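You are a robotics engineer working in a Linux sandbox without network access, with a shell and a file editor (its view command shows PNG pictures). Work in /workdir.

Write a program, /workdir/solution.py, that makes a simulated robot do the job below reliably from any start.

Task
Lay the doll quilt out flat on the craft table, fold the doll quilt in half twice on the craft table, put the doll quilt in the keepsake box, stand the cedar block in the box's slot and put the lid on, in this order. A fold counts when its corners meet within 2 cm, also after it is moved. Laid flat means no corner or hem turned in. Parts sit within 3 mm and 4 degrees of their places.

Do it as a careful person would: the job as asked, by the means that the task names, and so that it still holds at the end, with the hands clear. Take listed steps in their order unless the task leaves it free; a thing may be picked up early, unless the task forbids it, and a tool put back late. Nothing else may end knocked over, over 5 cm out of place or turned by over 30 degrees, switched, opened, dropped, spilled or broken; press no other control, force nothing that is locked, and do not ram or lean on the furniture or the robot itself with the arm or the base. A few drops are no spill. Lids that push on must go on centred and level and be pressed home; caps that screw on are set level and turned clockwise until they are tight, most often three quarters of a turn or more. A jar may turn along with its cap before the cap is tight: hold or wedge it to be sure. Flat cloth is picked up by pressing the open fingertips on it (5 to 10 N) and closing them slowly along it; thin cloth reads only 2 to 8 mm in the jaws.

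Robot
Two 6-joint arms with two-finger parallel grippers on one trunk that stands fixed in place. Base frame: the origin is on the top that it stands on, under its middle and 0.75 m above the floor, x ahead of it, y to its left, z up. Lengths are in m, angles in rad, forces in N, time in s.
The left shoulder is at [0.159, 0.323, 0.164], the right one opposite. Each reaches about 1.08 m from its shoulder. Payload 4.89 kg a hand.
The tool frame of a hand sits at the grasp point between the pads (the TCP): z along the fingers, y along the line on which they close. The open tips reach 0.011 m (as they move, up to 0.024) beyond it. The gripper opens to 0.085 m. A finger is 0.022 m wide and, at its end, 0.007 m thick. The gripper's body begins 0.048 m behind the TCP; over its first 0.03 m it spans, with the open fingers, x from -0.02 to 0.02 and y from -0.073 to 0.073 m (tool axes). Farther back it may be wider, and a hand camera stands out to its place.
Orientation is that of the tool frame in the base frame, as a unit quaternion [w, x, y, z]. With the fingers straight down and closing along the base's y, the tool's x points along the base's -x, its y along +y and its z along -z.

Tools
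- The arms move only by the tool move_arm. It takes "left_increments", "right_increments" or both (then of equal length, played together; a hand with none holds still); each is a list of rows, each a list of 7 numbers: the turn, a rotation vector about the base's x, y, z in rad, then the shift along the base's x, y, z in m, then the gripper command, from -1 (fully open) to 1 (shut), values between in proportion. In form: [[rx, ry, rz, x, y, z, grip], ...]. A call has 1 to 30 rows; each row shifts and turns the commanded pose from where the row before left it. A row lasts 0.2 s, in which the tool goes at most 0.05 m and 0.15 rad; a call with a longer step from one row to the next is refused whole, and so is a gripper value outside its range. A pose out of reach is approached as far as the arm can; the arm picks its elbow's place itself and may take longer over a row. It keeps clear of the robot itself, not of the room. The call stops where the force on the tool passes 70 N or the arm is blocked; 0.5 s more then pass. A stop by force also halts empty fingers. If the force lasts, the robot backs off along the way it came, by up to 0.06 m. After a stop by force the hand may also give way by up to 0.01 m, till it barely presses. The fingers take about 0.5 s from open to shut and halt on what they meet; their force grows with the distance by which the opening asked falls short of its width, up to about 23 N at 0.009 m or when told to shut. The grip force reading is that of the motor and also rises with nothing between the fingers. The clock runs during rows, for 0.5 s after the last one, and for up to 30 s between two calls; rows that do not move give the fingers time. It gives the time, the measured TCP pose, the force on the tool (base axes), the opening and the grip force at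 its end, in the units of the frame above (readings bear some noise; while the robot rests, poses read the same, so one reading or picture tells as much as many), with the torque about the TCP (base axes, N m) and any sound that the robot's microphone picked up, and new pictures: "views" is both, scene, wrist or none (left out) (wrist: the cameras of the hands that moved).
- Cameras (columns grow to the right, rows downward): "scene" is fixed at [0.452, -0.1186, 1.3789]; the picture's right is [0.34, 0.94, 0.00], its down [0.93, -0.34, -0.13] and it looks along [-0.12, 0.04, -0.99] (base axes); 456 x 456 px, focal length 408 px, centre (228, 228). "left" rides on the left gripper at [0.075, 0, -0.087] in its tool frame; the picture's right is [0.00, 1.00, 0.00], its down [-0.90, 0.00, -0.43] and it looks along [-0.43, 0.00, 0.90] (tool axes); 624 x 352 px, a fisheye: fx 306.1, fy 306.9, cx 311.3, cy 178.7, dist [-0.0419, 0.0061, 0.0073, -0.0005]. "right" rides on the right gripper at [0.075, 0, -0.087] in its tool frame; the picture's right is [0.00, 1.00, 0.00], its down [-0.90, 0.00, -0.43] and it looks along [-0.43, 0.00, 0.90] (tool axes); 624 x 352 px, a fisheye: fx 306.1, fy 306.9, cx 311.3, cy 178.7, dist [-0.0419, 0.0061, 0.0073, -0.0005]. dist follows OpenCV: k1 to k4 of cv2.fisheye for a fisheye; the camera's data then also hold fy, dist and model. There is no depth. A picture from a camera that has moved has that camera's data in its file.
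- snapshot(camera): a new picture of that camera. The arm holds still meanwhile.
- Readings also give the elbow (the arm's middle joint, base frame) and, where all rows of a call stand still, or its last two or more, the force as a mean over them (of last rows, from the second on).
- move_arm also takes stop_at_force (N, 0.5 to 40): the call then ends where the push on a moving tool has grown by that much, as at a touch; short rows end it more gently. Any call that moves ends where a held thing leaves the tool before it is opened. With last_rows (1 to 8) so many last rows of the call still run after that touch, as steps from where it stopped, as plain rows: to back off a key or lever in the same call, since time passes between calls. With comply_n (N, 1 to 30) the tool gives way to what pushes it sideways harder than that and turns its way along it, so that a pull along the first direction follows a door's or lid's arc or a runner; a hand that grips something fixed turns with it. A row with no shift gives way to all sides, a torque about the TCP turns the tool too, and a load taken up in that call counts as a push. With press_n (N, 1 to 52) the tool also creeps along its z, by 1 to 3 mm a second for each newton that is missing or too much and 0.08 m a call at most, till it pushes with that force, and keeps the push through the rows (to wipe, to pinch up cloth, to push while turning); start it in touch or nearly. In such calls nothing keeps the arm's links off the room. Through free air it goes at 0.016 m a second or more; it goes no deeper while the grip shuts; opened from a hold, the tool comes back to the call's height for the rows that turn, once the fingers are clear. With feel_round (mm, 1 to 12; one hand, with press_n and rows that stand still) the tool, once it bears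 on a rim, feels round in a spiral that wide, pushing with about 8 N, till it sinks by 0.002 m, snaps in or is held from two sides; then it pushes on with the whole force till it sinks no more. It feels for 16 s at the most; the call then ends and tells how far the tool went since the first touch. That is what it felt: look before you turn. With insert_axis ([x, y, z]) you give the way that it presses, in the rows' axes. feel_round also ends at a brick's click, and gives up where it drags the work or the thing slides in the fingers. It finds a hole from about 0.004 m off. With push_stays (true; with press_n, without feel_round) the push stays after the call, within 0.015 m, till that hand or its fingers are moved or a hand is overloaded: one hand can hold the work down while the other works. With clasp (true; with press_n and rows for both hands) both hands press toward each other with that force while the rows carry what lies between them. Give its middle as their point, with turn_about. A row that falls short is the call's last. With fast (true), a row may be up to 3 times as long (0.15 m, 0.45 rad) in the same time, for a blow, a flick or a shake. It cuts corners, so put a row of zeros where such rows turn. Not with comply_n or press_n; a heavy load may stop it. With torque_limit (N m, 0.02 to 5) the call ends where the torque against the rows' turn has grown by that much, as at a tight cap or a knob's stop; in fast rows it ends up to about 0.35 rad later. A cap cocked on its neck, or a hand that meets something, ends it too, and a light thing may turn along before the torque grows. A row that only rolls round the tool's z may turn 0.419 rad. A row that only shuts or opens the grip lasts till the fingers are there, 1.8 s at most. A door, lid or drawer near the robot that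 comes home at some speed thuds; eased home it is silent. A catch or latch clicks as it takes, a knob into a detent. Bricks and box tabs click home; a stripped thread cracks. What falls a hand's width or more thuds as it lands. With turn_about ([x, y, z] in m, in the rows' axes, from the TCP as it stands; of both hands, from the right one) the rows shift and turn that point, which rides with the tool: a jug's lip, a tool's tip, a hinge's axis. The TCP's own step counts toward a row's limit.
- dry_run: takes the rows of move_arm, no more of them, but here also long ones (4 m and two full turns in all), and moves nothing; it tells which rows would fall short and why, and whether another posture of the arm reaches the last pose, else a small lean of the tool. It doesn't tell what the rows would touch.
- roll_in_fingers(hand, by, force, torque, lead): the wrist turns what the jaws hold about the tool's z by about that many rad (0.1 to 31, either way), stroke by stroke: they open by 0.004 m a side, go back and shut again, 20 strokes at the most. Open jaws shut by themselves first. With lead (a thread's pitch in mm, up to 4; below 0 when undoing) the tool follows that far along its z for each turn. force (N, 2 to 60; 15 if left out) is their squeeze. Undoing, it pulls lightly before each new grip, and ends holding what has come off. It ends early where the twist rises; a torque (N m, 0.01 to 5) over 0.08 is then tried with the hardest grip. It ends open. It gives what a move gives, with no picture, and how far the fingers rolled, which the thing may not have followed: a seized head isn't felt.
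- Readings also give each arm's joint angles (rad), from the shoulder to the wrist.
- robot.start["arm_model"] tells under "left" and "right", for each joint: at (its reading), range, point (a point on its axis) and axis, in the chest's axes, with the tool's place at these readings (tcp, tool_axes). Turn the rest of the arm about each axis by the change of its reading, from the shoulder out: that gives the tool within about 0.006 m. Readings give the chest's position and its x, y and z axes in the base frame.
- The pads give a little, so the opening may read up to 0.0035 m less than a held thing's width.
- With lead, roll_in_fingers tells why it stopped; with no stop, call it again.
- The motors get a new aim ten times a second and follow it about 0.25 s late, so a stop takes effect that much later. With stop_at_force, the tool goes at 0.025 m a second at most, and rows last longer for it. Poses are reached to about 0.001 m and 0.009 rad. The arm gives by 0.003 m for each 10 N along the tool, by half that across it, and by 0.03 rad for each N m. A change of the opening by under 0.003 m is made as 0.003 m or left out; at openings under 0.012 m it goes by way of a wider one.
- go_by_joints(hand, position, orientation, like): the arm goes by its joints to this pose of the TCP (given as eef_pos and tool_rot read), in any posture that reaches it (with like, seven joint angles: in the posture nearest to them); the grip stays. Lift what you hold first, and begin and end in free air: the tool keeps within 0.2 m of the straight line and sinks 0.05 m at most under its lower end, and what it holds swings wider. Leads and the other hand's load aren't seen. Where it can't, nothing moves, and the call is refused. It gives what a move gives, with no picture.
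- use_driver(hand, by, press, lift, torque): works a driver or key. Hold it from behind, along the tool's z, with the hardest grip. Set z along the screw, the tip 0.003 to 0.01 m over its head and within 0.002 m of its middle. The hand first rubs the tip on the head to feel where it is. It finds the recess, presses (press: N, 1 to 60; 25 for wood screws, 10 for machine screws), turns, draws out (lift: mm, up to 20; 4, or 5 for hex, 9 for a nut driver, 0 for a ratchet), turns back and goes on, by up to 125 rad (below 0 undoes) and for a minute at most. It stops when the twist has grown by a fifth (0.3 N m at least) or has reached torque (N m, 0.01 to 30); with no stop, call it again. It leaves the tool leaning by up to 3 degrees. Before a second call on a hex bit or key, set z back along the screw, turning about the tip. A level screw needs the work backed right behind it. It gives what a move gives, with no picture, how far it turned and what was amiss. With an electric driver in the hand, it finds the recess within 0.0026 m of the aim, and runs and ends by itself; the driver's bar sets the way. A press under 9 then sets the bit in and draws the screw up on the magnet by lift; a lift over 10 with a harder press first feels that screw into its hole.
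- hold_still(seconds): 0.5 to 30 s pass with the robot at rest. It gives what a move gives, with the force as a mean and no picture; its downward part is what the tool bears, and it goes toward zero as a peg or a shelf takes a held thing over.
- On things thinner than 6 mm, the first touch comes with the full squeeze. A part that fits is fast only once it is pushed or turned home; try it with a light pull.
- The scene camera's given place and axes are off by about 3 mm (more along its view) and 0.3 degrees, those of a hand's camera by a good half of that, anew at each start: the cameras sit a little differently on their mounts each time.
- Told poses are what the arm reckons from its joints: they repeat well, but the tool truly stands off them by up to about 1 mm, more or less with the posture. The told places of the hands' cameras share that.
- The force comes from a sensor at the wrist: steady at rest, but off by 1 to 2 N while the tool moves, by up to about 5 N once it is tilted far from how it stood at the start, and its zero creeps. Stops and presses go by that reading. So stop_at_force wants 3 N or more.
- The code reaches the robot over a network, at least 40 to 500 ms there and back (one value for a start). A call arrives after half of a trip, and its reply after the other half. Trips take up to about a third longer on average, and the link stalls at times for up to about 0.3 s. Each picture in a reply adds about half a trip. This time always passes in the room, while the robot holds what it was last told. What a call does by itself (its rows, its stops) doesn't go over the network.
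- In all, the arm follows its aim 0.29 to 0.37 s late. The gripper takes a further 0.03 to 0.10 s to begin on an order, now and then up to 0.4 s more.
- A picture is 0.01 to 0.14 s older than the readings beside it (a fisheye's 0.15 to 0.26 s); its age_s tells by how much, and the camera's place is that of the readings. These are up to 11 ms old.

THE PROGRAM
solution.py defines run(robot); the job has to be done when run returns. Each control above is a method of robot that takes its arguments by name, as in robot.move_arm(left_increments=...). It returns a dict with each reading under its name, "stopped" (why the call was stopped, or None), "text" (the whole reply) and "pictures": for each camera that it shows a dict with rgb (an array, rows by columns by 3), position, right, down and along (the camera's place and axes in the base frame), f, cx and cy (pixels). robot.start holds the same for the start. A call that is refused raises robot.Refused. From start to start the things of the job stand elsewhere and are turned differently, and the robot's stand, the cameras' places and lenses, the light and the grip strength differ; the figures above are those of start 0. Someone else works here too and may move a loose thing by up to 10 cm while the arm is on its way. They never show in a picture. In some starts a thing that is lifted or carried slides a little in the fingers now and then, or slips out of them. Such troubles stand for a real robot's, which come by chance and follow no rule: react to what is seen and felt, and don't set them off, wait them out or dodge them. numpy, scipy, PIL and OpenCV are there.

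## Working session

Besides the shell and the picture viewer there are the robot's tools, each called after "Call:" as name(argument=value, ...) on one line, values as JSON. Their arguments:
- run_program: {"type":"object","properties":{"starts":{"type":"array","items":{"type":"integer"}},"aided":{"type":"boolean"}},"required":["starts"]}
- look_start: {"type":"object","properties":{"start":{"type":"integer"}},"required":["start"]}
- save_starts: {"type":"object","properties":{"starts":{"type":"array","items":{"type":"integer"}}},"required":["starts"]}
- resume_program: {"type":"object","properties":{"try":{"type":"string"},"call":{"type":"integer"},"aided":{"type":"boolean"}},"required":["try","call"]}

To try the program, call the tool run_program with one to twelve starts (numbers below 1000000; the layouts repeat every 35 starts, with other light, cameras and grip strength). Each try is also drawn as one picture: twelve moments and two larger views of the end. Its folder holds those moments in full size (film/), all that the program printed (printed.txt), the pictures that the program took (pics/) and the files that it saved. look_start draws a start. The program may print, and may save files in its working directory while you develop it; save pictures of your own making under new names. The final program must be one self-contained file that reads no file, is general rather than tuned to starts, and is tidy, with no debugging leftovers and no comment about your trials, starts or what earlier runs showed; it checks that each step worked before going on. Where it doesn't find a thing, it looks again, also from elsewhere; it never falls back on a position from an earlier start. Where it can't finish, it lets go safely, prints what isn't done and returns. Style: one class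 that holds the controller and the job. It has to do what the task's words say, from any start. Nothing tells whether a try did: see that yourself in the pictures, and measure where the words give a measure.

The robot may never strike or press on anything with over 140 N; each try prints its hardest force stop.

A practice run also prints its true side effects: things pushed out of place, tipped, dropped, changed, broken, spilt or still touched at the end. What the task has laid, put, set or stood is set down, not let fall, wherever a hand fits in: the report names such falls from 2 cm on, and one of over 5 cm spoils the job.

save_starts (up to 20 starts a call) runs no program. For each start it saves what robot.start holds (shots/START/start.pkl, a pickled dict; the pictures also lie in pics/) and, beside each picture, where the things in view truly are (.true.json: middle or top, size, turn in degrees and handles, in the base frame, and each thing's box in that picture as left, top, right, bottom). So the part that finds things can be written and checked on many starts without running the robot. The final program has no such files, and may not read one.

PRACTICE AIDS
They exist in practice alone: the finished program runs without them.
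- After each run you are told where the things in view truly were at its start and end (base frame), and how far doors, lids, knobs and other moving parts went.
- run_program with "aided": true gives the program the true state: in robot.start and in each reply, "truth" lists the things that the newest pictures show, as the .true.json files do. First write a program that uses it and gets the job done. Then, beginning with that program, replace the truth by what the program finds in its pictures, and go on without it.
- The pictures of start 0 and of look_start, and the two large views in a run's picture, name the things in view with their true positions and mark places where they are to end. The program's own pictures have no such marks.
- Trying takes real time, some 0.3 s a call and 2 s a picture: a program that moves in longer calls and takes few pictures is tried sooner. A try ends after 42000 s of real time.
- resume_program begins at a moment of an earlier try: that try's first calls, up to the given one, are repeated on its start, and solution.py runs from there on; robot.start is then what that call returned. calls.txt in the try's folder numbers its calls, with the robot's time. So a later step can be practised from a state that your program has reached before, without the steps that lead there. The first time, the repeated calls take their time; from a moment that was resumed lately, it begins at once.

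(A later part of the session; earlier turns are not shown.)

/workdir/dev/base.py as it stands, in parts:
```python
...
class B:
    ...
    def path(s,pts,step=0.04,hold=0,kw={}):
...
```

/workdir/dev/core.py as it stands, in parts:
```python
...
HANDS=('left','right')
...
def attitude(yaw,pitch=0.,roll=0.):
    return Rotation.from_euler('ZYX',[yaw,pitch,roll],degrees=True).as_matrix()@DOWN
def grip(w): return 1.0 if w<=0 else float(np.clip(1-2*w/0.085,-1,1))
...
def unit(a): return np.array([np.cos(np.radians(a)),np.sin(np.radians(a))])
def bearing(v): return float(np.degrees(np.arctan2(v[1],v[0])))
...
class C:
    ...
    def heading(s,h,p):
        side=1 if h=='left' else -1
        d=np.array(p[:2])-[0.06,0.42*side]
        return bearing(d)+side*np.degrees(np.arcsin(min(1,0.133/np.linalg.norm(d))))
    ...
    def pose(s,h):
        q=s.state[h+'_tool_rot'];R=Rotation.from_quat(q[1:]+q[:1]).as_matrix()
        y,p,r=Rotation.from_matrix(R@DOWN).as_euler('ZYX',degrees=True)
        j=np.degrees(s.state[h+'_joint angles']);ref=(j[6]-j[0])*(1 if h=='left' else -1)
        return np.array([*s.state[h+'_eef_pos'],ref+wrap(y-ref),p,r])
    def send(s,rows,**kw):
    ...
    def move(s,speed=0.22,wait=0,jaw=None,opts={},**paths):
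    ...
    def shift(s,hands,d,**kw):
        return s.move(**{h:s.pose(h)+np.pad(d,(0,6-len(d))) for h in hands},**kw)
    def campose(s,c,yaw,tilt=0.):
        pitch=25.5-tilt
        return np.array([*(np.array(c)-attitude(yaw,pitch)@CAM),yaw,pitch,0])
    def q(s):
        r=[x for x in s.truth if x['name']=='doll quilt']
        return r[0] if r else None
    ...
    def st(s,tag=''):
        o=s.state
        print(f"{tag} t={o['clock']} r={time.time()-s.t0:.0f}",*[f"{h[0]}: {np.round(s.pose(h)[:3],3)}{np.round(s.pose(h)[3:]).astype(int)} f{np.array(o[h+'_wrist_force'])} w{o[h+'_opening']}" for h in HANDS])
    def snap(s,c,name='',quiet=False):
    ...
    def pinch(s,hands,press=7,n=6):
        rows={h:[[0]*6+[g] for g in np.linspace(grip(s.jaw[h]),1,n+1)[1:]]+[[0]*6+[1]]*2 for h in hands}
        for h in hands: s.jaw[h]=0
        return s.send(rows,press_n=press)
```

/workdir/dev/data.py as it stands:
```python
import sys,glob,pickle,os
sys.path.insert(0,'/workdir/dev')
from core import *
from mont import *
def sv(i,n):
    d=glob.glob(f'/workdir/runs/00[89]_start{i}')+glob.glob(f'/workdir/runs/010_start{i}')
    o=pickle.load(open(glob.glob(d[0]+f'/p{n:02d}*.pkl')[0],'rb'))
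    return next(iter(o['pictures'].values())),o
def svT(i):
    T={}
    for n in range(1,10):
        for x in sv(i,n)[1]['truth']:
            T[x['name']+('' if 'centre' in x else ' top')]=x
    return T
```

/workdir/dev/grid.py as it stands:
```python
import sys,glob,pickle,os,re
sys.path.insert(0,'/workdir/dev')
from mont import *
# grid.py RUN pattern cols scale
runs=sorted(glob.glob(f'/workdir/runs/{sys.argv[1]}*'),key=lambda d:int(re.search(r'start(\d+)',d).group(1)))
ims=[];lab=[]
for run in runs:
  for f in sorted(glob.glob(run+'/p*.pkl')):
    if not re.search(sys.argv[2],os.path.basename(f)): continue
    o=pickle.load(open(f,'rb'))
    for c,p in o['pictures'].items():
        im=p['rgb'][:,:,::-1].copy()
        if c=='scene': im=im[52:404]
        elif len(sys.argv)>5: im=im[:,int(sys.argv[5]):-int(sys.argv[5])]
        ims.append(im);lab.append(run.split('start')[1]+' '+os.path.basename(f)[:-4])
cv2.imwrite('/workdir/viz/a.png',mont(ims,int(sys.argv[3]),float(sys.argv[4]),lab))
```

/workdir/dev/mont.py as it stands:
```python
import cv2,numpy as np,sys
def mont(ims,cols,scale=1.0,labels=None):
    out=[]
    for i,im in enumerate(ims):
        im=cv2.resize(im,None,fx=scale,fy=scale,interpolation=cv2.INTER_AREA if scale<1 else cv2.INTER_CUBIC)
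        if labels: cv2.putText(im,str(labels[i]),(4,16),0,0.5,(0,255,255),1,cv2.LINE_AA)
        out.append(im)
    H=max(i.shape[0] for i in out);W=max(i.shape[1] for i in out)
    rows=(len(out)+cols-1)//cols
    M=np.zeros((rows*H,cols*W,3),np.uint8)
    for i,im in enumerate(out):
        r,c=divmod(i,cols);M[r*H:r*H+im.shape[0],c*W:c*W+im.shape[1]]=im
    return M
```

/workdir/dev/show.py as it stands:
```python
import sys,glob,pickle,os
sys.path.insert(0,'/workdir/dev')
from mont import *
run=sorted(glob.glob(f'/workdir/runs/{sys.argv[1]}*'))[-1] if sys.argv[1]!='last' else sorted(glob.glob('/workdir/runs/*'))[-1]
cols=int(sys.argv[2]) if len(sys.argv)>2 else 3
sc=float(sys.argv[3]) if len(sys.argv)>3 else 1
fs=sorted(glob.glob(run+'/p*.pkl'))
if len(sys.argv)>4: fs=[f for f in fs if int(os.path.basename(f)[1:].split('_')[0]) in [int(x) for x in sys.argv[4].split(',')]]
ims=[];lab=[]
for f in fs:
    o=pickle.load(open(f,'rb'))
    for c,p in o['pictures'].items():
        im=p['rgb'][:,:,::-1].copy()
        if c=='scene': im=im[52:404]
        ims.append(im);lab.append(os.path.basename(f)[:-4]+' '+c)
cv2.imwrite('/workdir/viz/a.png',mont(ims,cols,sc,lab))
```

Call:
run_program(starts=[31,66,101,136,171,206,241,276], aided=true)

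```text
start 31: the program ran to its end; ended at 31 s after 14 calls; force stops 0; side effects: none; picture: runs/012_start31/film.png
truly, at the start (base frame, m): doll quilt middle [0.408, 0.044, 0.021], its own corners [[0.422, 0.023, 0.001], [0.496, 0.139, 0.018], [0.42, 0.165, 0.001], [0.329, -0.071, 0.002]], 26% lying open; craft table top [0.29, 0.1, 0.0], turned 90.0 degrees; keepsake box top [0.452, -0.285, 0.006], turned -174.0 degrees; keepsake box middle [0.454, -0.303, 0.032], turned -174.0 degrees; cedar block middle [0.608, 0.41, 0.03], turned 37.0 degrees; keepsake box lid middle [0.354, 0.48, 0.022], turned -83.0 degrees; cedar block board middle [0.624, 0.384, 0.004], turned 94.0 degrees
truly, at the end (base frame, m): doll quilt middle [0.355, 0.047, 0.005], its own corners [[0.545, -0.128, 0.001], [0.433, 0.199, 0.002], [0.174, 0.221, 0.001], [0.179, -0.122, 0.01]], 83% lying open; craft table top [0.29, 0.1, 0.0], turned 90.0 degrees; keepsake box top [0.452, -0.285, 0.006], turned -174.0 degrees; keepsake box middle [0.454, -0.303, 0.032], turned -174.0 degrees; cedar block middle [0.608, 0.41, 0.03], turned 37.0 degrees; keepsake box lid middle [0.354, 0.48, 0.022], turned -83.0 degrees
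0.035 0.045 7 6 [0.0032, 0.0019] 14.8
 t=19.5 r=71 l: [0.551 0.184 0.379][-45   0   0] f[-1.4  0.4  0. ] w0.0032 r: [ 0.55  -0.084  0.38 ][45  0  0] f[-0.6  0.4 -1.4] w0.0019
3 hang scene [[0.536, -0.066, 0.001], [0.511, 0.201, 0.048], [0.52, 0.208, 0.357], [0.536, -0.11, 0.36]] 0.15 0.378 {}
4 laid left [[0.545, -0.128, 0.001], [0.433, 0.199, 0.002], [0.174, 0.221, 0.001], [0.179, -0.122, 0.01]] 0.83 0.033 {}

start 66: the program ran to its end; ended at 45 s after 23 calls; force stops 0; side effects: none; picture: runs/012_start66/film.png
truly, at the start (base frame, m): doll quilt middle [0.408, 0.044, 0.021], its own corners [[0.422, 0.024, 0.001], [0.496, 0.14, 0.018], [0.42, 0.165, 0.001], [0.329, -0.071, 0.002]], 26% lying open; craft table top [0.29, 0.1, 0.0], turned 90.0 degrees; keepsake box top [0.452, -0.284, 0.006], turned -173.0 degrees; keepsake box middle [0.454, -0.303, 0.032], turned -173.0 degrees; cedar block middle [0.608, 0.41, 0.03], turned 37.0 degrees; keepsake box lid middle [0.354, 0.48, 0.022], turned -83.0 degrees
truly, at the end (base frame, m): doll quilt middle [0.302, 0.059, 0.006], its own corners [[0.468, -0.116, 0.001], [0.464, 0.151, 0.003], [0.17, 0.224, 0.001], [0.177, -0.077, 0.039]], 65% lying open; craft table top [0.29, 0.1, 0.0], turned 90.0 degrees; keepsake box top [0.452, -0.284, 0.006], turned -173.0 degrees; keepsake box middle [0.454, -0.303, 0.032], turned -173.0 degrees; cedar block middle [0.608, 0.41, 0.03], turned 37.0 degrees; keepsake box lid middle [0.354, 0.48, 0.022], turned -83.0 degrees
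0.035 0.045 10 6 [0.0028, 0.0] 14.8
0.043000000000000003 0.053 10 6 [0.0081, 0.0025] 30.3
 t=34.7 r=150 l: [0.55  0.179 0.38 ][-45   0   0] f[-0.4 -0.6 -0.4] w0.0045 r: [ 0.55  -0.079  0.38 ][45  0  0] f[-0.8  0.6 -0.7] w0.002
6 hang scene [[0.527, -0.115, 0.113], [0.631, 0.132, 0.104], [0.525, 0.221, 0.37], [0.513, -0.106, 0.364]] 0.13 0.391 {}
7 laid left [[0.468, -0.116, 0.001], [0.464, 0.151, 0.003], [0.17, 0.224, 0.001], [0.177, -0.077, 0.039]] 0.65 0.043 {}

start 101: the program ran to its end; ended at 40 s after 23 calls; force stops 0; side effects: none; picture: runs/012_start101/film.png
truly, at the start (base frame, m): doll quilt middle [0.408, 0.044, 0.021], its own corners [[0.422, 0.024, 0.001], [0.496, 0.14, 0.018], [0.42, 0.165, 0.001], [0.329, -0.071, 0.002]], 26% lying open; craft table top [0.29, 0.1, 0.0], turned 90.0 degrees; keepsake box top [0.452, -0.284, 0.006], turned -173.0 degrees; keepsake box middle [0.454, -0.303, 0.032], turned -173.0 degrees; cedar block middle [0.608, 0.41, 0.03], turned 37.0 degrees; keepsake box lid middle [0.354, 0.48, 0.022], turned -83.0 degrees
truly, at the end (base frame, m): doll quilt middle [0.318, 0.038, 0.008], its own corners [[0.378, -0.1, 0.001], [0.504, 0.189, 0.001], [0.156, 0.212, 0.001], [0.252, -0.063, 0.001]], 65% lying open; craft table top [0.29, 0.1, 0.0], turned 90.0 degrees; keepsake box top [0.452, -0.284, 0.006], turned -173.0 degrees; keepsake box middle [0.454, -0.303, 0.032], turned -173.0 degrees; cedar block middle [0.608, 0.41, 0.03], turned 37.0 degrees; keepsake box lid middle [0.354, 0.48, 0.022], turned -83.0 degrees
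0.035 0.035 7 6 [0.0024, 0.0] 10.7
0.043000000000000003 0.043000000000000003 7 6 [0.0027, 0.0019] 22.9
 t=28.0 r=104 l: [0.55  0.179 0.38 ][-45   0   0] f[-0.3  0.2 -0.2] w0.0027 r: [ 0.55 -0.08  0.38][45  0  0] f[-0.3  0.1  0. ] w0.0019
6 hang scene [[0.536, -0.13, 0.118], [0.606, 0.165, 0.069], [0.524, 0.219, 0.366], [0.546, -0.053, 0.28]] 0.14 0.378 {}
7 laid left [[0.378, -0.1, 0.001], [0.504, 0.189, 0.001], [0.156, 0.212, 0.001], [0.252, -0.063, 0.001]] 0.65 0.04 {}

start 136: the program ran to its end; ended at 29 s after 14 calls; force stops 0; side effects: none; picture: runs/012_start136/film.png
truly, at the start (base frame, m): doll quilt middle [0.408, 0.044, 0.021], its own corners [[0.422, 0.023, 0.001], [0.496, 0.139, 0.018], [0.42, 0.165, 0.001], [0.329, -0.071, 0.002]], 26% lying open; craft table top [0.29, 0.1, 0.0], turned 90.0 degrees; keepsake box top [0.452, -0.285, 0.006], turned -174.0 degrees; keepsake box middle [0.454, -0.303, 0.032], turned -174.0 degrees; cedar block middle [0.608, 0.41, 0.03], turned 37.0 degrees; keepsake box lid middle [0.354, 0.48, 0.022], turned -83.0 degrees
truly, at the end (base frame, m): doll quilt middle [0.305, 0.064, 0.006], its own corners [[0.482, -0.106, 0.001], [0.465, 0.159, 0.003], [0.171, 0.227, 0.001], [0.129, -0.078, 0.002]], 68% lying open; craft table top [0.29, 0.1, 0.0], turned 90.0 degrees; keepsake box top [0.452, -0.285, 0.006], turned -174.0 degrees; keepsake box middle [0.454, -0.303, 0.032], turned -174.0 degrees; cedar block middle [0.608, 0.41, 0.03], turned 37.0 degrees; keepsake box lid middle [0.354, 0.48, 0.022], turned -83.0 degrees
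0.045 0.06 7 6 [0.0067, 0.0027] 15.1
 t=19.3 r=86 l: [0.55  0.178 0.38 ][-45   0   0] f[-0.9  0.  -0.3] w0.0035 r: [ 0.55  -0.078  0.379][45  0  0] f[-0.5  0.  -0.3] w0.0027
3 hang scene [[0.519, -0.107, 0.082], [0.597, 0.112, 0.099], [0.531, 0.224, 0.362], [0.505, -0.073, 0.366]] 0.14 0.381 {}
4 laid left [[0.482, -0.106, 0.001], [0.465, 0.159, 0.003], [0.171, 0.227, 0.001], [0.129, -0.078, 0.002]] 0.68 0.044 {}

start 171: the program ran to its end; ended at 30 s after 14 calls; force stops 0; side effects: none; picture: runs/012_start171/film.png
truly, at the start (base frame, m): doll quilt middle [0.408, 0.044, 0.021], its own corners [[0.422, 0.023, 0.001], [0.496, 0.139, 0.018], [0.42, 0.165, 0.001], [0.329, -0.071, 0.002]], 26% lying open; craft table top [0.29, 0.1, 0.0], turned 90.0 degrees; keepsake box top [0.452, -0.285, 0.006], turned -174.0 degrees; keepsake box middle [0.454, -0.303, 0.032], turned -174.0 degrees; cedar block middle [0.608, 0.41, 0.03], turned 37.0 degrees; keepsake box lid middle [0.354, 0.48, 0.022], turned -83.0 degrees; cedar block board middle [0.624, 0.384, 0.004], turned 94.0 degrees
truly, at the end (base frame, m): doll quilt middle [0.329, 0.046, 0.009], its own corners [[0.47, -0.147, 0.001], [0.48, 0.203, 0.002], [0.158, 0.213, 0.013], [0.213, -0.045, 0.002]], 65% lying open; craft table top [0.29, 0.1, 0.0], turned 90.0 degrees; keepsake box top [0.452, -0.285, 0.006], turned -174.0 degrees; keepsake box middle [0.454, -0.303, 0.032], turned -174.0 degrees; cedar block middle [0.608, 0.41, 0.03], turned 37.0 degrees; keepsake box lid middle [0.354, 0.48, 0.022], turned -83.0 degrees
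0.045 0.045 7 6 [0.0072, 0.0015] 15.2
 t=19.6 r=83 l: [0.55  0.178 0.38 ][-45   0   0] f[-0.5  0.4 -0.4] w0.003 r: [ 0.549 -0.077  0.379][45  0  0] f[-0.3  0.4  0.4] w0.0015
3 hang scene [[0.535, -0.123, 0.081], [0.537, 0.185, 0.069], [0.509, 0.2, 0.373], [0.528, -0.059, 0.3]] 0.14 0.379 {}
4 laid left [[0.47, -0.147, 0.001], [0.48, 0.203, 0.002], [0.158, 0.213, 0.013], [0.213, -0.045, 0.002]] 0.65 0.041 {}

start 206: the program ran to its end; ended at 57 s after 23 calls; force stops 0; side effects: none; picture: runs/012_start206/film.png
truly, at the start (base frame, m): doll quilt middle [0.408, 0.044, 0.021], its own corners [[0.422, 0.023, 0.001], [0.496, 0.139, 0.018], [0.42, 0.165, 0.001], [0.329, -0.071, 0.002]], 26% lying open; craft table top [0.29, 0.1, 0.0], turned 90.0 degrees; keepsake box top [0.452, -0.285, 0.006], turned -174.0 degrees; keepsake box middle [0.454, -0.303, 0.032], turned -174.0 degrees; cedar block middle [0.608, 0.41, 0.03], turned 37.0 degrees; keepsake box lid middle [0.354, 0.48, 0.022], turned -83.0 degrees
truly, at the end (base frame, m): doll quilt middle [0.298, 0.054, 0.007], its own corners [[0.444, -0.146, 0.001], [0.464, 0.228, 0.001], [0.155, 0.208, 0.001], [0.159, -0.042, 0.004]], 70% lying open; craft table top [0.29, 0.1, 0.0], turned 90.0 degrees; keepsake box top [0.452, -0.285, 0.006], turned -174.0 degrees; keepsake box middle [0.454, -0.303, 0.032], turned -174.0 degrees; cedar block middle [0.608, 0.41, 0.03], turned 37.0 degrees; keepsake box lid middle [0.354, 0.48, 0.022], turned -83.0 degrees
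0.035 0.045 7 15 [0.0029, 0.0] 18.7
0.043000000000000003 0.053 7 15 [0.0048, 0.0035] 38.3
 t=44.0 r=188 l: [0.551 0.179 0.381][-45   0   0] f[-0.4 -0.3  0.3] w0.0038 r: [ 0.55  -0.079  0.38 ][45  0  0] f[-0.4 -0.4  0.6] w0.0035
6 hang scene [[0.543, -0.093, 0.117], [0.624, 0.183, 0.107], [0.518, 0.203, 0.382], [0.513, -0.065, 0.33]] 0.13 0.391 {}
7 laid left [[0.444, -0.146, 0.001], [0.464, 0.228, 0.001], [0.155, 0.208, 0.001], [0.159, -0.042, 0.004]] 0.7 0.042 {}

start 241: the program ran to its end; ended at 42 s after 23 calls; force stops 0; side effects: none; picture: runs/012_start241/film.png
truly, at the start (base frame, m): doll quilt middle [0.408, 0.044, 0.021], its own corners [[0.422, 0.024, 0.001], [0.496, 0.14, 0.018], [0.42, 0.165, 0.001], [0.329, -0.071, 0.002]], 26% lying open; craft table top [0.29, 0.1, 0.0], turned 90.0 degrees; keepsake box top [0.452, -0.284, 0.006], turned -173.0 degrees; keepsake box middle [0.454, -0.303, 0.032], turned -173.0 degrees; cedar block middle [0.608, 0.41, 0.03], turned 37.0 degrees; keepsake box lid middle [0.354, 0.48, 0.022], turned -83.0 degrees; cedar block board middle [0.624, 0.384, 0.004], turned 95.0 degrees
truly, at the end (base frame, m): doll quilt middle [0.305, 0.049, 0.007], its own corners [[0.399, -0.116, 0.001], [0.466, 0.216, 0.001], [0.15, 0.182, 0.015], [0.25, -0.039, 0.001]], 65% lying open; craft table top [0.29, 0.1, 0.0], turned 90.0 degrees; keepsake box top [0.452, -0.284, 0.006], turned -173.0 degrees; keepsake box middle [0.454, -0.303, 0.032], turned -173.0 degrees; cedar block middle [0.608, 0.41, 0.03], turned 37.0 degrees; keepsake box lid middle [0.354, 0.48, 0.022], turned -83.0 degrees
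0.035 0.045 7 1 [0.0038, 0.0007] 13.6
0.043000000000000003 0.053 7 1 [0.0038, 0.0021] 26.1
 t=31.0 r=115 l: [0.55  0.179 0.38 ][-45   0   0] f[-0.6 -0.6  0. ] w0.0038 r: [ 0.55  -0.079  0.38 ][45  0  0] f[-0.4  0.6  0.2] w0.0021
6 hang scene [[0.516, -0.098, 0.113], [0.638, 0.176, 0.107], [0.529, 0.21, 0.391], [0.565, -0.044, 0.292]] 0.12 0.391 {}
7 laid left [[0.399, -0.116, 0.001], [0.466, 0.216, 0.001], [0.15, 0.182, 0.015], [0.25, -0.039, 0.001]] 0.65 0.043 {}

start 276: the program ran to its end; ended at 36 s after 14 calls; force stops 0; side effects: none; picture: runs/012_start276/film.png
truly, at the start (base frame, m): doll quilt middle [0.408, 0.044, 0.021], its own corners [[0.422, 0.024, 0.001], [0.496, 0.14, 0.018], [0.42, 0.165, 0.001], [0.329, -0.071, 0.002]], 26% lying open; craft table top [0.29, 0.1, 0.0], turned 90.0 degrees; keepsake box top [0.452, -0.284, 0.006], turned -173.0 degrees; keepsake box middle [0.454, -0.303, 0.032], turned -173.0 degrees; cedar block middle [0.608, 0.41, 0.03], turned 37.0 degrees; keepsake box lid middle [0.354, 0.48, 0.022], turned -83.0 degrees; cedar block board middle [0.624, 0.384, 0.004], turned 95.0 degrees
truly, at the end (base frame, m): doll quilt middle [0.301, 0.06, 0.007], its own corners [[0.454, -0.113, 0.001], [0.463, 0.151, 0.003], [0.166, 0.221, 0.001], [0.157, -0.062, 0.017]], 61% lying open; craft table top [0.29, 0.1, 0.0], turned 90.0 degrees; keepsake box top [0.452, -0.284, 0.006], turned -173.0 degrees; keepsake box middle [0.454, -0.303, 0.032], turned -173.0 degrees; cedar block middle [0.608, 0.41, 0.03], turned 37.0 degrees; keepsake box lid middle [0.354, 0.48, 0.022], turned -83.0 degrees
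0.045 0.06 10 12 [0.0067, 0.0032] 18.0
 t=23.4 r=114 l: [0.549 0.178 0.38 ][-45   0   0] f[ 0.1  0.3 -0.2] w0.0041 r: [ 0.55  -0.077  0.38 ][45  0  0] f[-0.4 -0.1 -0.2] w0.0032
3 hang scene [[0.539, -0.099, 0.089], [0.602, 0.134, 0.094], [0.505, 0.207, 0.366], [0.517, -0.098, 0.339]] 0.14 0.381 {}
4 laid left [[0.454, -0.113, 0.001], [0.463, 0.151, 0.003], [0.166, 0.221, 0.001], [0.157, -0.062, 0.017]] 0.61 0.044 {}
```

```bash
cd /workdir; python3 dev/grid.py 012 'touch|pinch|laid' 6 0.75 110
```

```text
(no output)
```

View /workdir/viz/a.png

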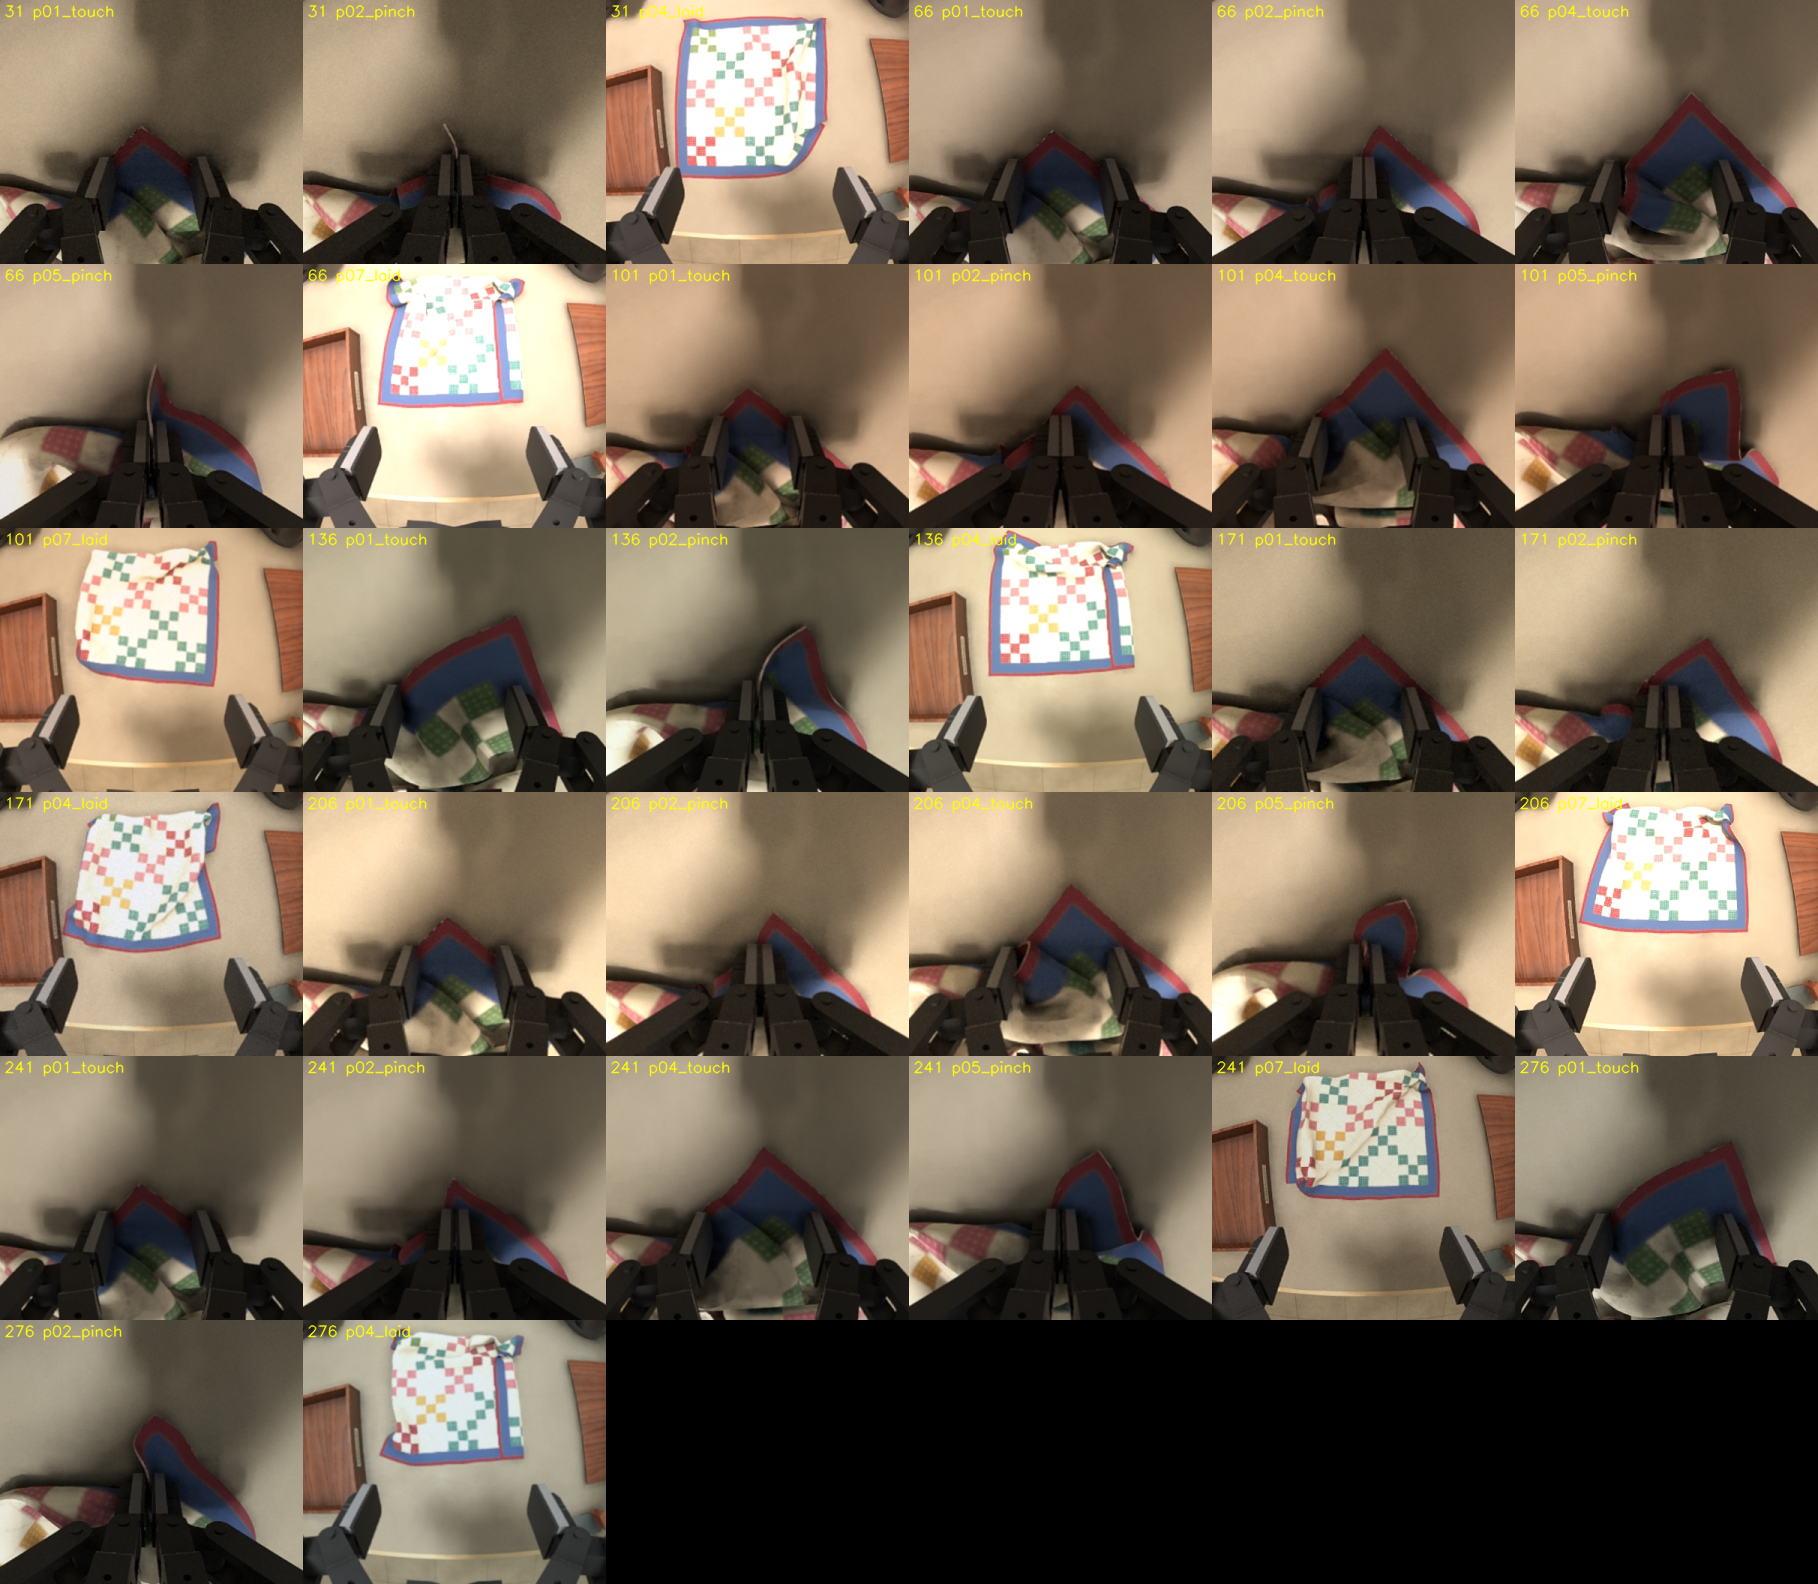

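```bash
cd /workdir
cat > solution.py <<'E'
import sys;sys.path.insert(0,'/workdir/dev')
from core import *
def run(robot):
    b=C(robot)
    b.move(left=[0.5,0.6,0.3,0],right=[0.5,-0.6,0.3,0])
    first=True
    for h,sg in (('left',1),('right',-1)):
      for z in (0.025,0.42):
        out=[]
        for x in np.arange(0.08,0.75,0.04) if z<0.1 else np.arange(0.08,0.75,0.08):
            line=f'{x:.2f} '
            for y in (np.arange(0.44,-0.45,-0.04) if z<0.1 else np.arange(0.44,-0.45,-0.08))*sg:
                if x>0.3 and y*sg>-0.2 and z<0.1: line+=' ';continue
                p=b.pose(h);yaw=b.heading(h,[x,y])
                P=[p,np.array([0.45,y,max(z,0.1),0,0,0]),np.array([x,y,z,yaw*0.5,0,0])]
                rows=[[*map(float,Rotation.from_matrix(attitude(*c[3:])@attitude(*a[3:]).T).as_rotvec()),*map(float,(c-a)[:3]),-1.] for a,c in zip(P[:-1],P[1:])]
                t=robot.dry_run(**{h+'_increments':rows})
                if first: print(t);first=False
                t=t['text']
                ch='B' if 'body' in t else 'J' if 'joint' in t and 'end' in t else 'x' if 'short' in t and 'short by' in t else '.'
                line+=ch
            out.append(line)
        print(h,z);print('\n'.join(out))
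E
python3 - <<'E'
import sys;sys.path.insert(0,'dev')
from data import *
import json
res=0.005
xs=np.arange(-0.15,0.8,res);ys=np.arange(-0.6,0.75,res);X,Y=np.meshgrid(xs,ys,indexing='ij')
def rect(c,s,yaw):
    u,v=unit(yaw),unit(yaw+90);dx,dy=X-c[0],Y-c[1]
    return (abs(dx*u[0]+dy*u[1])<s[0]/2)&(abs(dx*v[0]+dy*v[1])<s[1]/2)
for i in range(35):
    T=svT(i);t=T['craft table top']
    o=~rect(t['top'],t['size'],90)|(np.hypot(X,Y)<0.06)|(np.hypot(X-.06,Y-.42)<0.08)|(np.hypot(X-.06,Y+.42)<0.08)|(X<0.1)
    for n in ('keepsake box','cedar block board','cedar block'): o|=rect(T[n]['centre'],T[n]['size'],T[n]['yaw'])
    line=f'{i} '
    for lid in (1,0):
        n='keepsake box lid'
        oo=o|rect(T[n]['centre'],T[n]['size'],T[n]['yaw']) if lid else o|(Y>t['top'][1]+0.595-0.2)
        D=cv2.distanceTransform((~oo).astype(np.uint8),cv2.DIST_L2,5)*res
        best=(0,)
        for a in range(-45,45,5):
            g=np.mgrid[-40:41,-40:41]*res;u,v=unit(a),unit(a+90)
            K=((abs(g[0]*u[0]+g[1]*u[1])<0.14)&(abs(g[0]*v[0]+g[1]*v[1])<0.14)).astype(np.uint8)
            E=cv2.erode(D,K);k=np.unravel_index(E.argmax(),E.shape)
            if E[k]>best[0]: best=(E[k],xs[k[0]],ys[k[1]],a)
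        line+='| clear %.3f at %.2f %.2f %d '%(best[0]-0.04,*best[1:])
    print(line)
E
```

```text
0 | clear 0.011 at 0.55 0.11 0 | clear 0.085 at 0.38 0.18 0 
1 | clear 0.065 at 0.34 0.09 0 | clear 0.109 at 0.38 0.14 0 
2 | clear 0.026 at 0.33 0.13 5 | clear 0.061 at 0.34 0.18 0 
3 | clear 0.004 at 0.28 0.17 0 | clear 0.050 at 0.35 0.21 0 
4 | clear 0.009 at 0.32 0.13 20 | clear 0.057 at 0.37 0.20 20 
5 | clear 0.020 at 0.35 0.09 -35 | clear 0.095 at 0.38 0.17 0 
6 | clear 0.011 at 0.52 0.11 0 | clear 0.088 at 0.38 0.18 0 
7 | clear 0.027 at 0.33 0.12 10 | clear 0.074 at 0.39 0.17 20 
8 | clear 0.000 at 0.27 0.16 0 | clear 0.058 at 0.36 0.22 0 
9 | clear 0.031 at 0.33 0.10 -10 | clear 0.090 at 0.36 0.15 0 
10 | clear -0.022 at 0.53 0.17 0 | clear 0.056 at 0.37 0.26 0 
11 | clear 0.051 at 0.33 0.01 0 | clear 0.097 at 0.42 0.07 25 
12 | clear 0.015 at 0.52 0.09 -10 | clear 0.090 at 0.38 0.18 0 
13 | clear 0.047 at 0.32 0.09 0 | clear 0.083 at 0.36 0.14 0 
14 | clear 0.030 at 0.46 0.13 0 | clear 0.079 at 0.36 0.18 0 
15 | clear 0.010 at 0.28 0.16 0 | clear 0.058 at 0.37 0.21 15 
16 | clear 0.025 at 0.33 0.12 10 | clear 0.062 at 0.34 0.17 0 
17 | clear -0.005 at 0.57 0.11 0 | clear 0.075 at 0.37 0.19 0 
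18 | clear 0.020 at 0.45 0.13 0 | clear 0.080 at 0.38 0.20 -10 
19 | clear 0.025 at 0.30 0.10 0 | clear 0.085 at 0.38 0.19 0 
20 | clear -0.013 at 0.52 0.15 0 | clear 0.066 at 0.39 0.23 10 Traceback (most recent call last):
  File "<stdin>", line 24, in <module>
TypeError: not enough arguments for format string
```

Call:
run_program(starts=[31])

```text
start 31: the program ran to its end; ended at 117 s after 625 calls; force stops 0; side effects: none; picture: runs/013_start31/film.png
truly, at the start (base frame, m): doll quilt middle [0.408, 0.044, 0.021], its own corners [[0.422, 0.023, 0.001], [0.496, 0.139, 0.018], [0.42, 0.165, 0.001], [0.329, -0.071, 0.002]], 26% lying open; craft table top [0.29, 0.1, 0.0], turned 90.0 degrees; keepsake box top [0.452, -0.285, 0.006], turned -174.0 degrees; keepsake box middle [0.454, -0.303, 0.032], turned -174.0 degrees; cedar block middle [0.608, 0.41, 0.03], turned 37.0 degrees; keepsake box lid middle [0.354, 0.48, 0.022], turned -83.0 degrees; cedar block board middle [0.624, 0.384, 0.004], turned 94.0 degrees
truly, at the end (base frame, m): doll quilt middle [0.408, 0.044, 0.021], its own corners [[0.422, 0.023, 0.001], [0.496, 0.139, 0.018], [0.42, 0.165, 0.001], [0.329, -0.071, 0.002]], 26% lying open; craft table top [0.29, 0.1, 0.0], turned 90.0 degrees; keepsake box top [0.452, -0.285, 0.006], turned -174.0 degrees; keepsake box middle [0.454, -0.303, 0.032], turned -174.0 degrees; cedar block middle [0.608, 0.41, 0.03], turned 37.0 degrees; keepsake box lid middle [0.354, 0.48, 0.022], turned -83.0 degrees; cedar block board middle [0.624, 0.384, 0.004], turned 94.0 degrees
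{'stopped': None, 'text': "left hand would fall short: row 2 (row 2: the arm would meet the robot's body; short by 0.212 m and 0.663 rad; no clear posture reaches the last pose from here)", 'left hand would fall short': "row 2 (row 2: the arm would meet the robot's body; short by 0.212 m and 0.663 rad; no clear posture reaches the last pose from here)", 'pictures': {}}
left 0.025
0.08 BBBBBBB...B.B...xxxxxxJ
0.12 BBBBBBB.........xxxxxxJ
0.16 BBBBBBB.........xxxxxxJ
0.20 BBBBBB..........xxxxxxJ
0.24 BBBBB............xxxxxJ
0.28 BBBB...............xxxJ
0.32                  .....J
0.36                  .....J
0.40                  .....J
0.44                  .....J
0.48                  .....J
0.52                  ....JJ
0.56                  ...JJJ
0.60                  ...JJJ
0.64                  ..JJJJ
0.68                  .JJJJJ
0.72                  JJJJJJ
left 0.42
0.08 xB......xJJJ
0.16 xB......xJJJ
0.24 ........xJJJ
0.32 .........JJJ
0.40 .........JJJ
0.48 .........JJJ
0.56 ........JJJJ
0.64 .......JJJJJ
0.72 ......JJJJJJ
right 0.025
0.08 BBBBBBB...B.B...xxxxxxJ
0.12 BBBBBBB.........xxxxxxJ
0.16 BBBBBBB.........xxxxxxJ
0.20 BBBBBB..........xxxxxxJ
0.24 BBBBB............xxxxxJ
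0.28 BBBB...............xxxJ
0.32                  .....J
0.36                  .....J
0.40                  .....J
0.44                  .....J
0.48                  .....J
0.52                  ....JJ
0.56                  ...JJJ
0.60                  ...JJJ
0.64                  ..JJJJ
0.68                  .JJJJJ
0.72                  JJJJJJ
right 0.42
0.08 xB......xJJJ
0.16 xB......xJJJ
0.24 ........xJJJ
0.32 .........JJJ
0.40 .........JJJ
0.48 .........JJJ
0.56 ........JJJJ
0.64 .......JJJJJ
0.72 ......JJJJJJ
```

```bash
cd /workdir
cat > solution.py <<'E'
import sys;sys.path.insert(0,'/workdir/dev')
from core import *
def pair(c,phi,w,z,yaws,roll=0):
    # c centre, phi lay direction, left hand at larger y
    n=unit(phi+90); n=n if n[1]>0 else -n
    return dict(left=[*(c+n*w),z,*yaws[0]],right=[*(c-n*w),z,*yaws[1]])
def cat(*ps): return {h:[p[h] for p in ps] for h in HANDS}
def run(robot):
    b=C(robot)
    c=np.array(b.q()['own_corners'])
    pl=c[2,:2]+0.035*unit(-45);pr=c[3,:2]+0.035*unit(45)
    b.move(left=[*pl,0.1,-45],right=[*pr,0.1,45],jaw=0.045)
    b.snap('left','pre');b.snap('right','pre')
    b.move(left=[*pl,0.03,-45],right=[*pr,0.03,45],speed=0.1)
    b.send({h:[[0]*6+[grip(0.045)]]*3 for h in HANDS},press_n=7)
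    b.pinch(HANDS);b.st('pinched')
    y=0.08;w=0.15;Y=[[-45],[45]]
    P=lambda x,z:pair(np.array([x,y]),180,w,z,Y)
    b.move(**cat(P(0.3,0.2),P(0.6,0.43)));b.st()
    for k in range(3):
        w+=0.003
        b.move(**P(0.62,0.43),wait=2);b.st()
    b.snap('scene','hang')
    w=0.155
    b.move(**cat(P(0.62,0.39),P(0.54,0.33),P(0.26,0.04),P(0.24,0.03)),speed=0.15);b.st()
    b.shift(HANDS,[0,0,0],jaw=0.05,wait=2)
    b.shift(HANDS,[0,0,0.1])
    b.move(left=b.campose([0.48,y,0.5],0),right=[0.35,-0.35,0.3,45],jaw=0.085)
    b.snap('left','laid');b.st()
    c=np.array(b.q()['own_corners'])[:,:2]
    ml=(c[1]+c[2])/2;mr=(c[0]+c[3])/2;u=(ml-mr)/np.linalg.norm(ml-mr);a=bearing(u)
    pl=ml-u*0.022;pr=mr+u*0.022
    b.move(left=[*pl,0.1,a-180],right=[*pr,0.1,a],jaw=0.045)
    b.move(left=[*pl,0.03,a-180],right=[*pr,0.03,a],speed=0.1)
    b.send({h:[[0]*6+[grip(0.045)]]*3 for h in HANDS},press_n=7)
    b.pinch(HANDS);b.st('pinched');b.snap('left','pinch')
    b.shift(HANDS,[0,0,0.21],speed=0.15);b.st();b.snap('left','hang')
    x0=(pl+pr)[0]/2;y=(pl+pr)[1]/2;w=np.linalg.norm(pl-pr)/2
    def Q(x,z,t): return pair(np.array([x,y]),180,w,z,[[-90,0,-t],[90,0,t]])
    b.move(**Q(0.56,0.235,0));b.snap('left','hang')
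    b.move(**cat(Q(0.54,0.205,0),Q(0.47,0.16,10),Q(0.33,0.035,25),Q(0.31,0.03,25)),speed=0.12);b.st()
    b.snap('left','down')
    b.shift(HANDS,[0,0,0],jaw=0.03,wait=2)
    b.shift(HANDS,[-0.03,0,0.08],speed=0.1)
    b.snap('left','up')
    b.move(left=b.campose([0.48,y,0.45],0),right=[0.35,-0.35,0.3,45],jaw=0.085)
    b.snap('left','fold1');b.st()
E
```

```text
(no output)
```

Call:
resume_program(try="012_start31", call=14, aided=true)

```text
start 31: the program ran to its end; ended at 89 s after 32 calls; force stops 0; side effects: none; picture: runs/014_start31/film.png
truly, at the start (base frame, m): doll quilt middle [0.408, 0.044, 0.021], its own corners [[0.422, 0.023, 0.001], [0.496, 0.139, 0.018], [0.42, 0.165, 0.001], [0.329, -0.071, 0.002]], 26% lying open; craft table top [0.29, 0.1, 0.0], turned 90.0 degrees; keepsake box top [0.452, -0.285, 0.006], turned -174.0 degrees; keepsake box middle [0.454, -0.303, 0.032], turned -174.0 degrees; cedar block middle [0.608, 0.41, 0.03], turned 37.0 degrees; keepsake box lid middle [0.354, 0.48, 0.022], turned -83.0 degrees; cedar block board middle [0.624, 0.384, 0.004], turned 94.0 degrees
truly, at the end (base frame, m): doll quilt middle [0.391, 0.188, 0.009], its own corners [[0.495, 0.133, 0.001], [0.469, 0.164, 0.024], [0.417, 0.31, 0.002], [0.505, 0.227, 0.001]], 39% lying open; craft table top [0.29, 0.1, 0.0], turned 90.0 degrees; keepsake box top [0.452, -0.285, 0.006], turned -174.0 degrees; keepsake box middle [0.454, -0.303, 0.032], turned -174.0 degrees; cedar block middle [0.608, 0.41, 0.03], turned 37.0 degrees; keepsake box lid middle [0.354, 0.48, 0.022], turned -83.0 degrees; cedar block board middle [0.624, 0.384, 0.004], turned 94.0 degrees
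.002], [0.174, 0.221, 0.001], [0.179, -0.122, 0.01]] 0.83 0.033 {}
pinched t=41.2 r=18 l: [0.199 0.196 0.026][-45   0   0] f[-5.6  2.1 30.6] w0.0027 r: [ 0.204 -0.098  0.025][45  0  0] f[-0.2  0.5  4.4] w0.0
 t=44.9 r=28 l: [0.6   0.231 0.429][-45   0   0] f[ 0.1  0.8 -1.3] w0.0027 r: [ 0.6   -0.07   0.429][45  0  0] f[-0.3  0.2 -1. ] w0.0
 t=46.3 r=31 l: [0.62  0.233 0.43 ][-45   0   0] f[-0.1 -0.3  0.2] w0.0027 r: [ 0.62  -0.073  0.43 ][45  0  0] f[-0.3  0.2 -1. ] w0.0
 t=47.7 r=35 l: [0.621 0.236 0.43 ][-45   0   0] f[-0.6 -0.2 -0.4] w0.0027 r: [ 0.62  -0.076  0.43 ][45  0  0] f[-1.2  0.2 -1.1] w0.0
 t=49.2 r=38 l: [0.619 0.239 0.43 ][-45   0   0] f[-0.1  0.3 -1.3] w0.0027 r: [ 0.619 -0.079  0.43 ][45  0  0] f[-0.3  0.7 -1.4] w0.0
3 hang scene [[0.596, 0.13, 0.001], [0.578, 0.266, 0.083], [0.595, 0.263, 0.416], [0.57, 0.183, 0.1]] 0.13 0.422 {}
 t=54.5 r=54 l: [0.24  0.235 0.03 ][-45   0   0] f[0.8 0.1 0.8] w0.0032 r: [ 0.24  -0.075  0.031][45  0  0] f[ 0.5  0.6 -0.2] w0.0
4 laid left [[0.537, 0.138, 0.001], [0.49, 0.272, 0.001], [0.204, 0.242, 0.009], [0.483, 0.229, 0.001]] 0.39 0.051 {}
 t=60.6 r=62 l: [0.51  0.079 0.388][ 0 26  0] f[ 0.9 -1.2 -1.6] w0.0853 r: [ 0.35  -0.35   0.301][45  0  0] f[-0.1  0.5 -1.1] w0.0853
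pinched t=71.1 r=85 l: [0.367 0.248 0.026][-24   0   0] f[ 0.3 -0.5  6.5] w0.0019 r: [0.491 0.192 0.028][156   0   0] f[-1.6  1.3  7.2] w0.0019
5 pinch left [[0.537, 0.138, 0.001], [0.487, 0.271, 0.001], [0.213, 0.257, 0.009], [0.483, 0.227, 0.001]] 0.34 0.049 {}
 t=73.6 r=95 l: [0.367 0.248 0.235][-24   0   0] f[0.1 0.1 0.3] w0.0019 r: [0.49  0.192 0.234][156   0   0] f[-0.1  0.1 -0.7] w0.0019
6 hang left [[0.507, 0.161, 0.001], [0.483, 0.229, 0.038], [0.33, 0.324, 0.104], [0.48, 0.228, 0.001]] 0.18 0.224 {}
7 hang left [[0.522, 0.143, 0.001], [0.584, 0.18, 0.036], [0.604, 0.333, 0.095], [0.523, 0.237, 0.001]] 0.19 0.224 {}
 t=80.7 r=123 l: [0.31  0.288 0.03 ][-90   0 -25] f[ 1.6 -0.7 -0.9] w0.0019 r: [0.309 0.153 0.03 ][90  0 25] f[-0.6 -0.5 -1.7] w0.0019
8 down left [[0.493, 0.132, 0.001], [0.466, 0.164, 0.025], [0.413, 0.31, 0.002], [0.505, 0.227, 0.001]] 0.38 0.041 {}
9 up left [[0.495, 0.133, 0.001], [0.469, 0.164, 0.024], [0.417, 0.31, 0.002], [0.505, 0.227, 0.001]] 0.39 0.039 {}
10 fold1 left [[0.495, 0.133, 0.001], [0.469, 0.164, 0.024], [0.417, 0.31, 0.002], [0.505, 0.227, 0.001]] 0.39 0.039 {}
 t=88.4 r=138 l: [0.51  0.221 0.338][ 0 26  0] f[ 1.3 -0.5 -1.9] w0.0853 r: [ 0.35  -0.349  0.299][45  0  0] f[-0.6  0.1 -0.4] w0.0848
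```

```bash
cd /workdir; python3 dev/show.py last 3 0.8; head -8 runs/014*/printed.txt
```

```text
1 pre left [[0.545, -0.128, 0.001], [0.433, 0.199, 0.002], [0.174, 0.221, 0.001], [0.179, -0.122, 0.01]] 0.83 0.033 {}
2 pre right [[0.545, -0.128, 0.001], [0.433, 0.199, 0.002], [0.174, 0.221, 0.001], [0.179, -0.122, 0.01]] 0.83 0.033 {}
pinched t=41.2 r=18 l: [0.199 0.196 0.026][-45   0   0] f[-5.6  2.1 30.6] w0.0027 r: [ 0.204 -0.098  0.025][45  0  0] f[-0.2  0.5  4.4] w0.0
 t=44.9 r=28 l: [0.6   0.231 0.429][-45   0   0] f[ 0.1  0.8 -1.3] w0.0027 r: [ 0.6   -0.07   0.429][45  0  0] f[-0.3  0.2 -1. ] w0.0
 t=46.3 r=31 l: [0.62  0.233 0.43 ][-45   0   0] f[-0.1 -0.3  0.2] w0.0027 r: [ 0.62  -0.073  0.43 ][45  0  0] f[-0.3  0.2 -1. ] w0.0
 t=47.7 r=35 l: [0.621 0.236 0.43 ][-45   0   0] f[-0.6 -0.2 -0.4] w0.0027 r: [ 0.62  -0.076  0.43 ][45  0  0] f[-1.2  0.2 -1.1] w0.0
 t=49.2 r=38 l: [0.619 0.239 0.43 ][-45   0   0] f[-0.1  0.3 -1.3] w0.0027 r: [ 0.619 -0.079  0.43 ][45  0  0] f[-0.3  0.7 -1.4] w0.0
3 hang scene [[0.596, 0.13, 0.001], [0.578, 0.266, 0.083], [0.595, 0.263, 0.416], [0.57, 0.183, 0.1]] 0.13 0.422 {}
```

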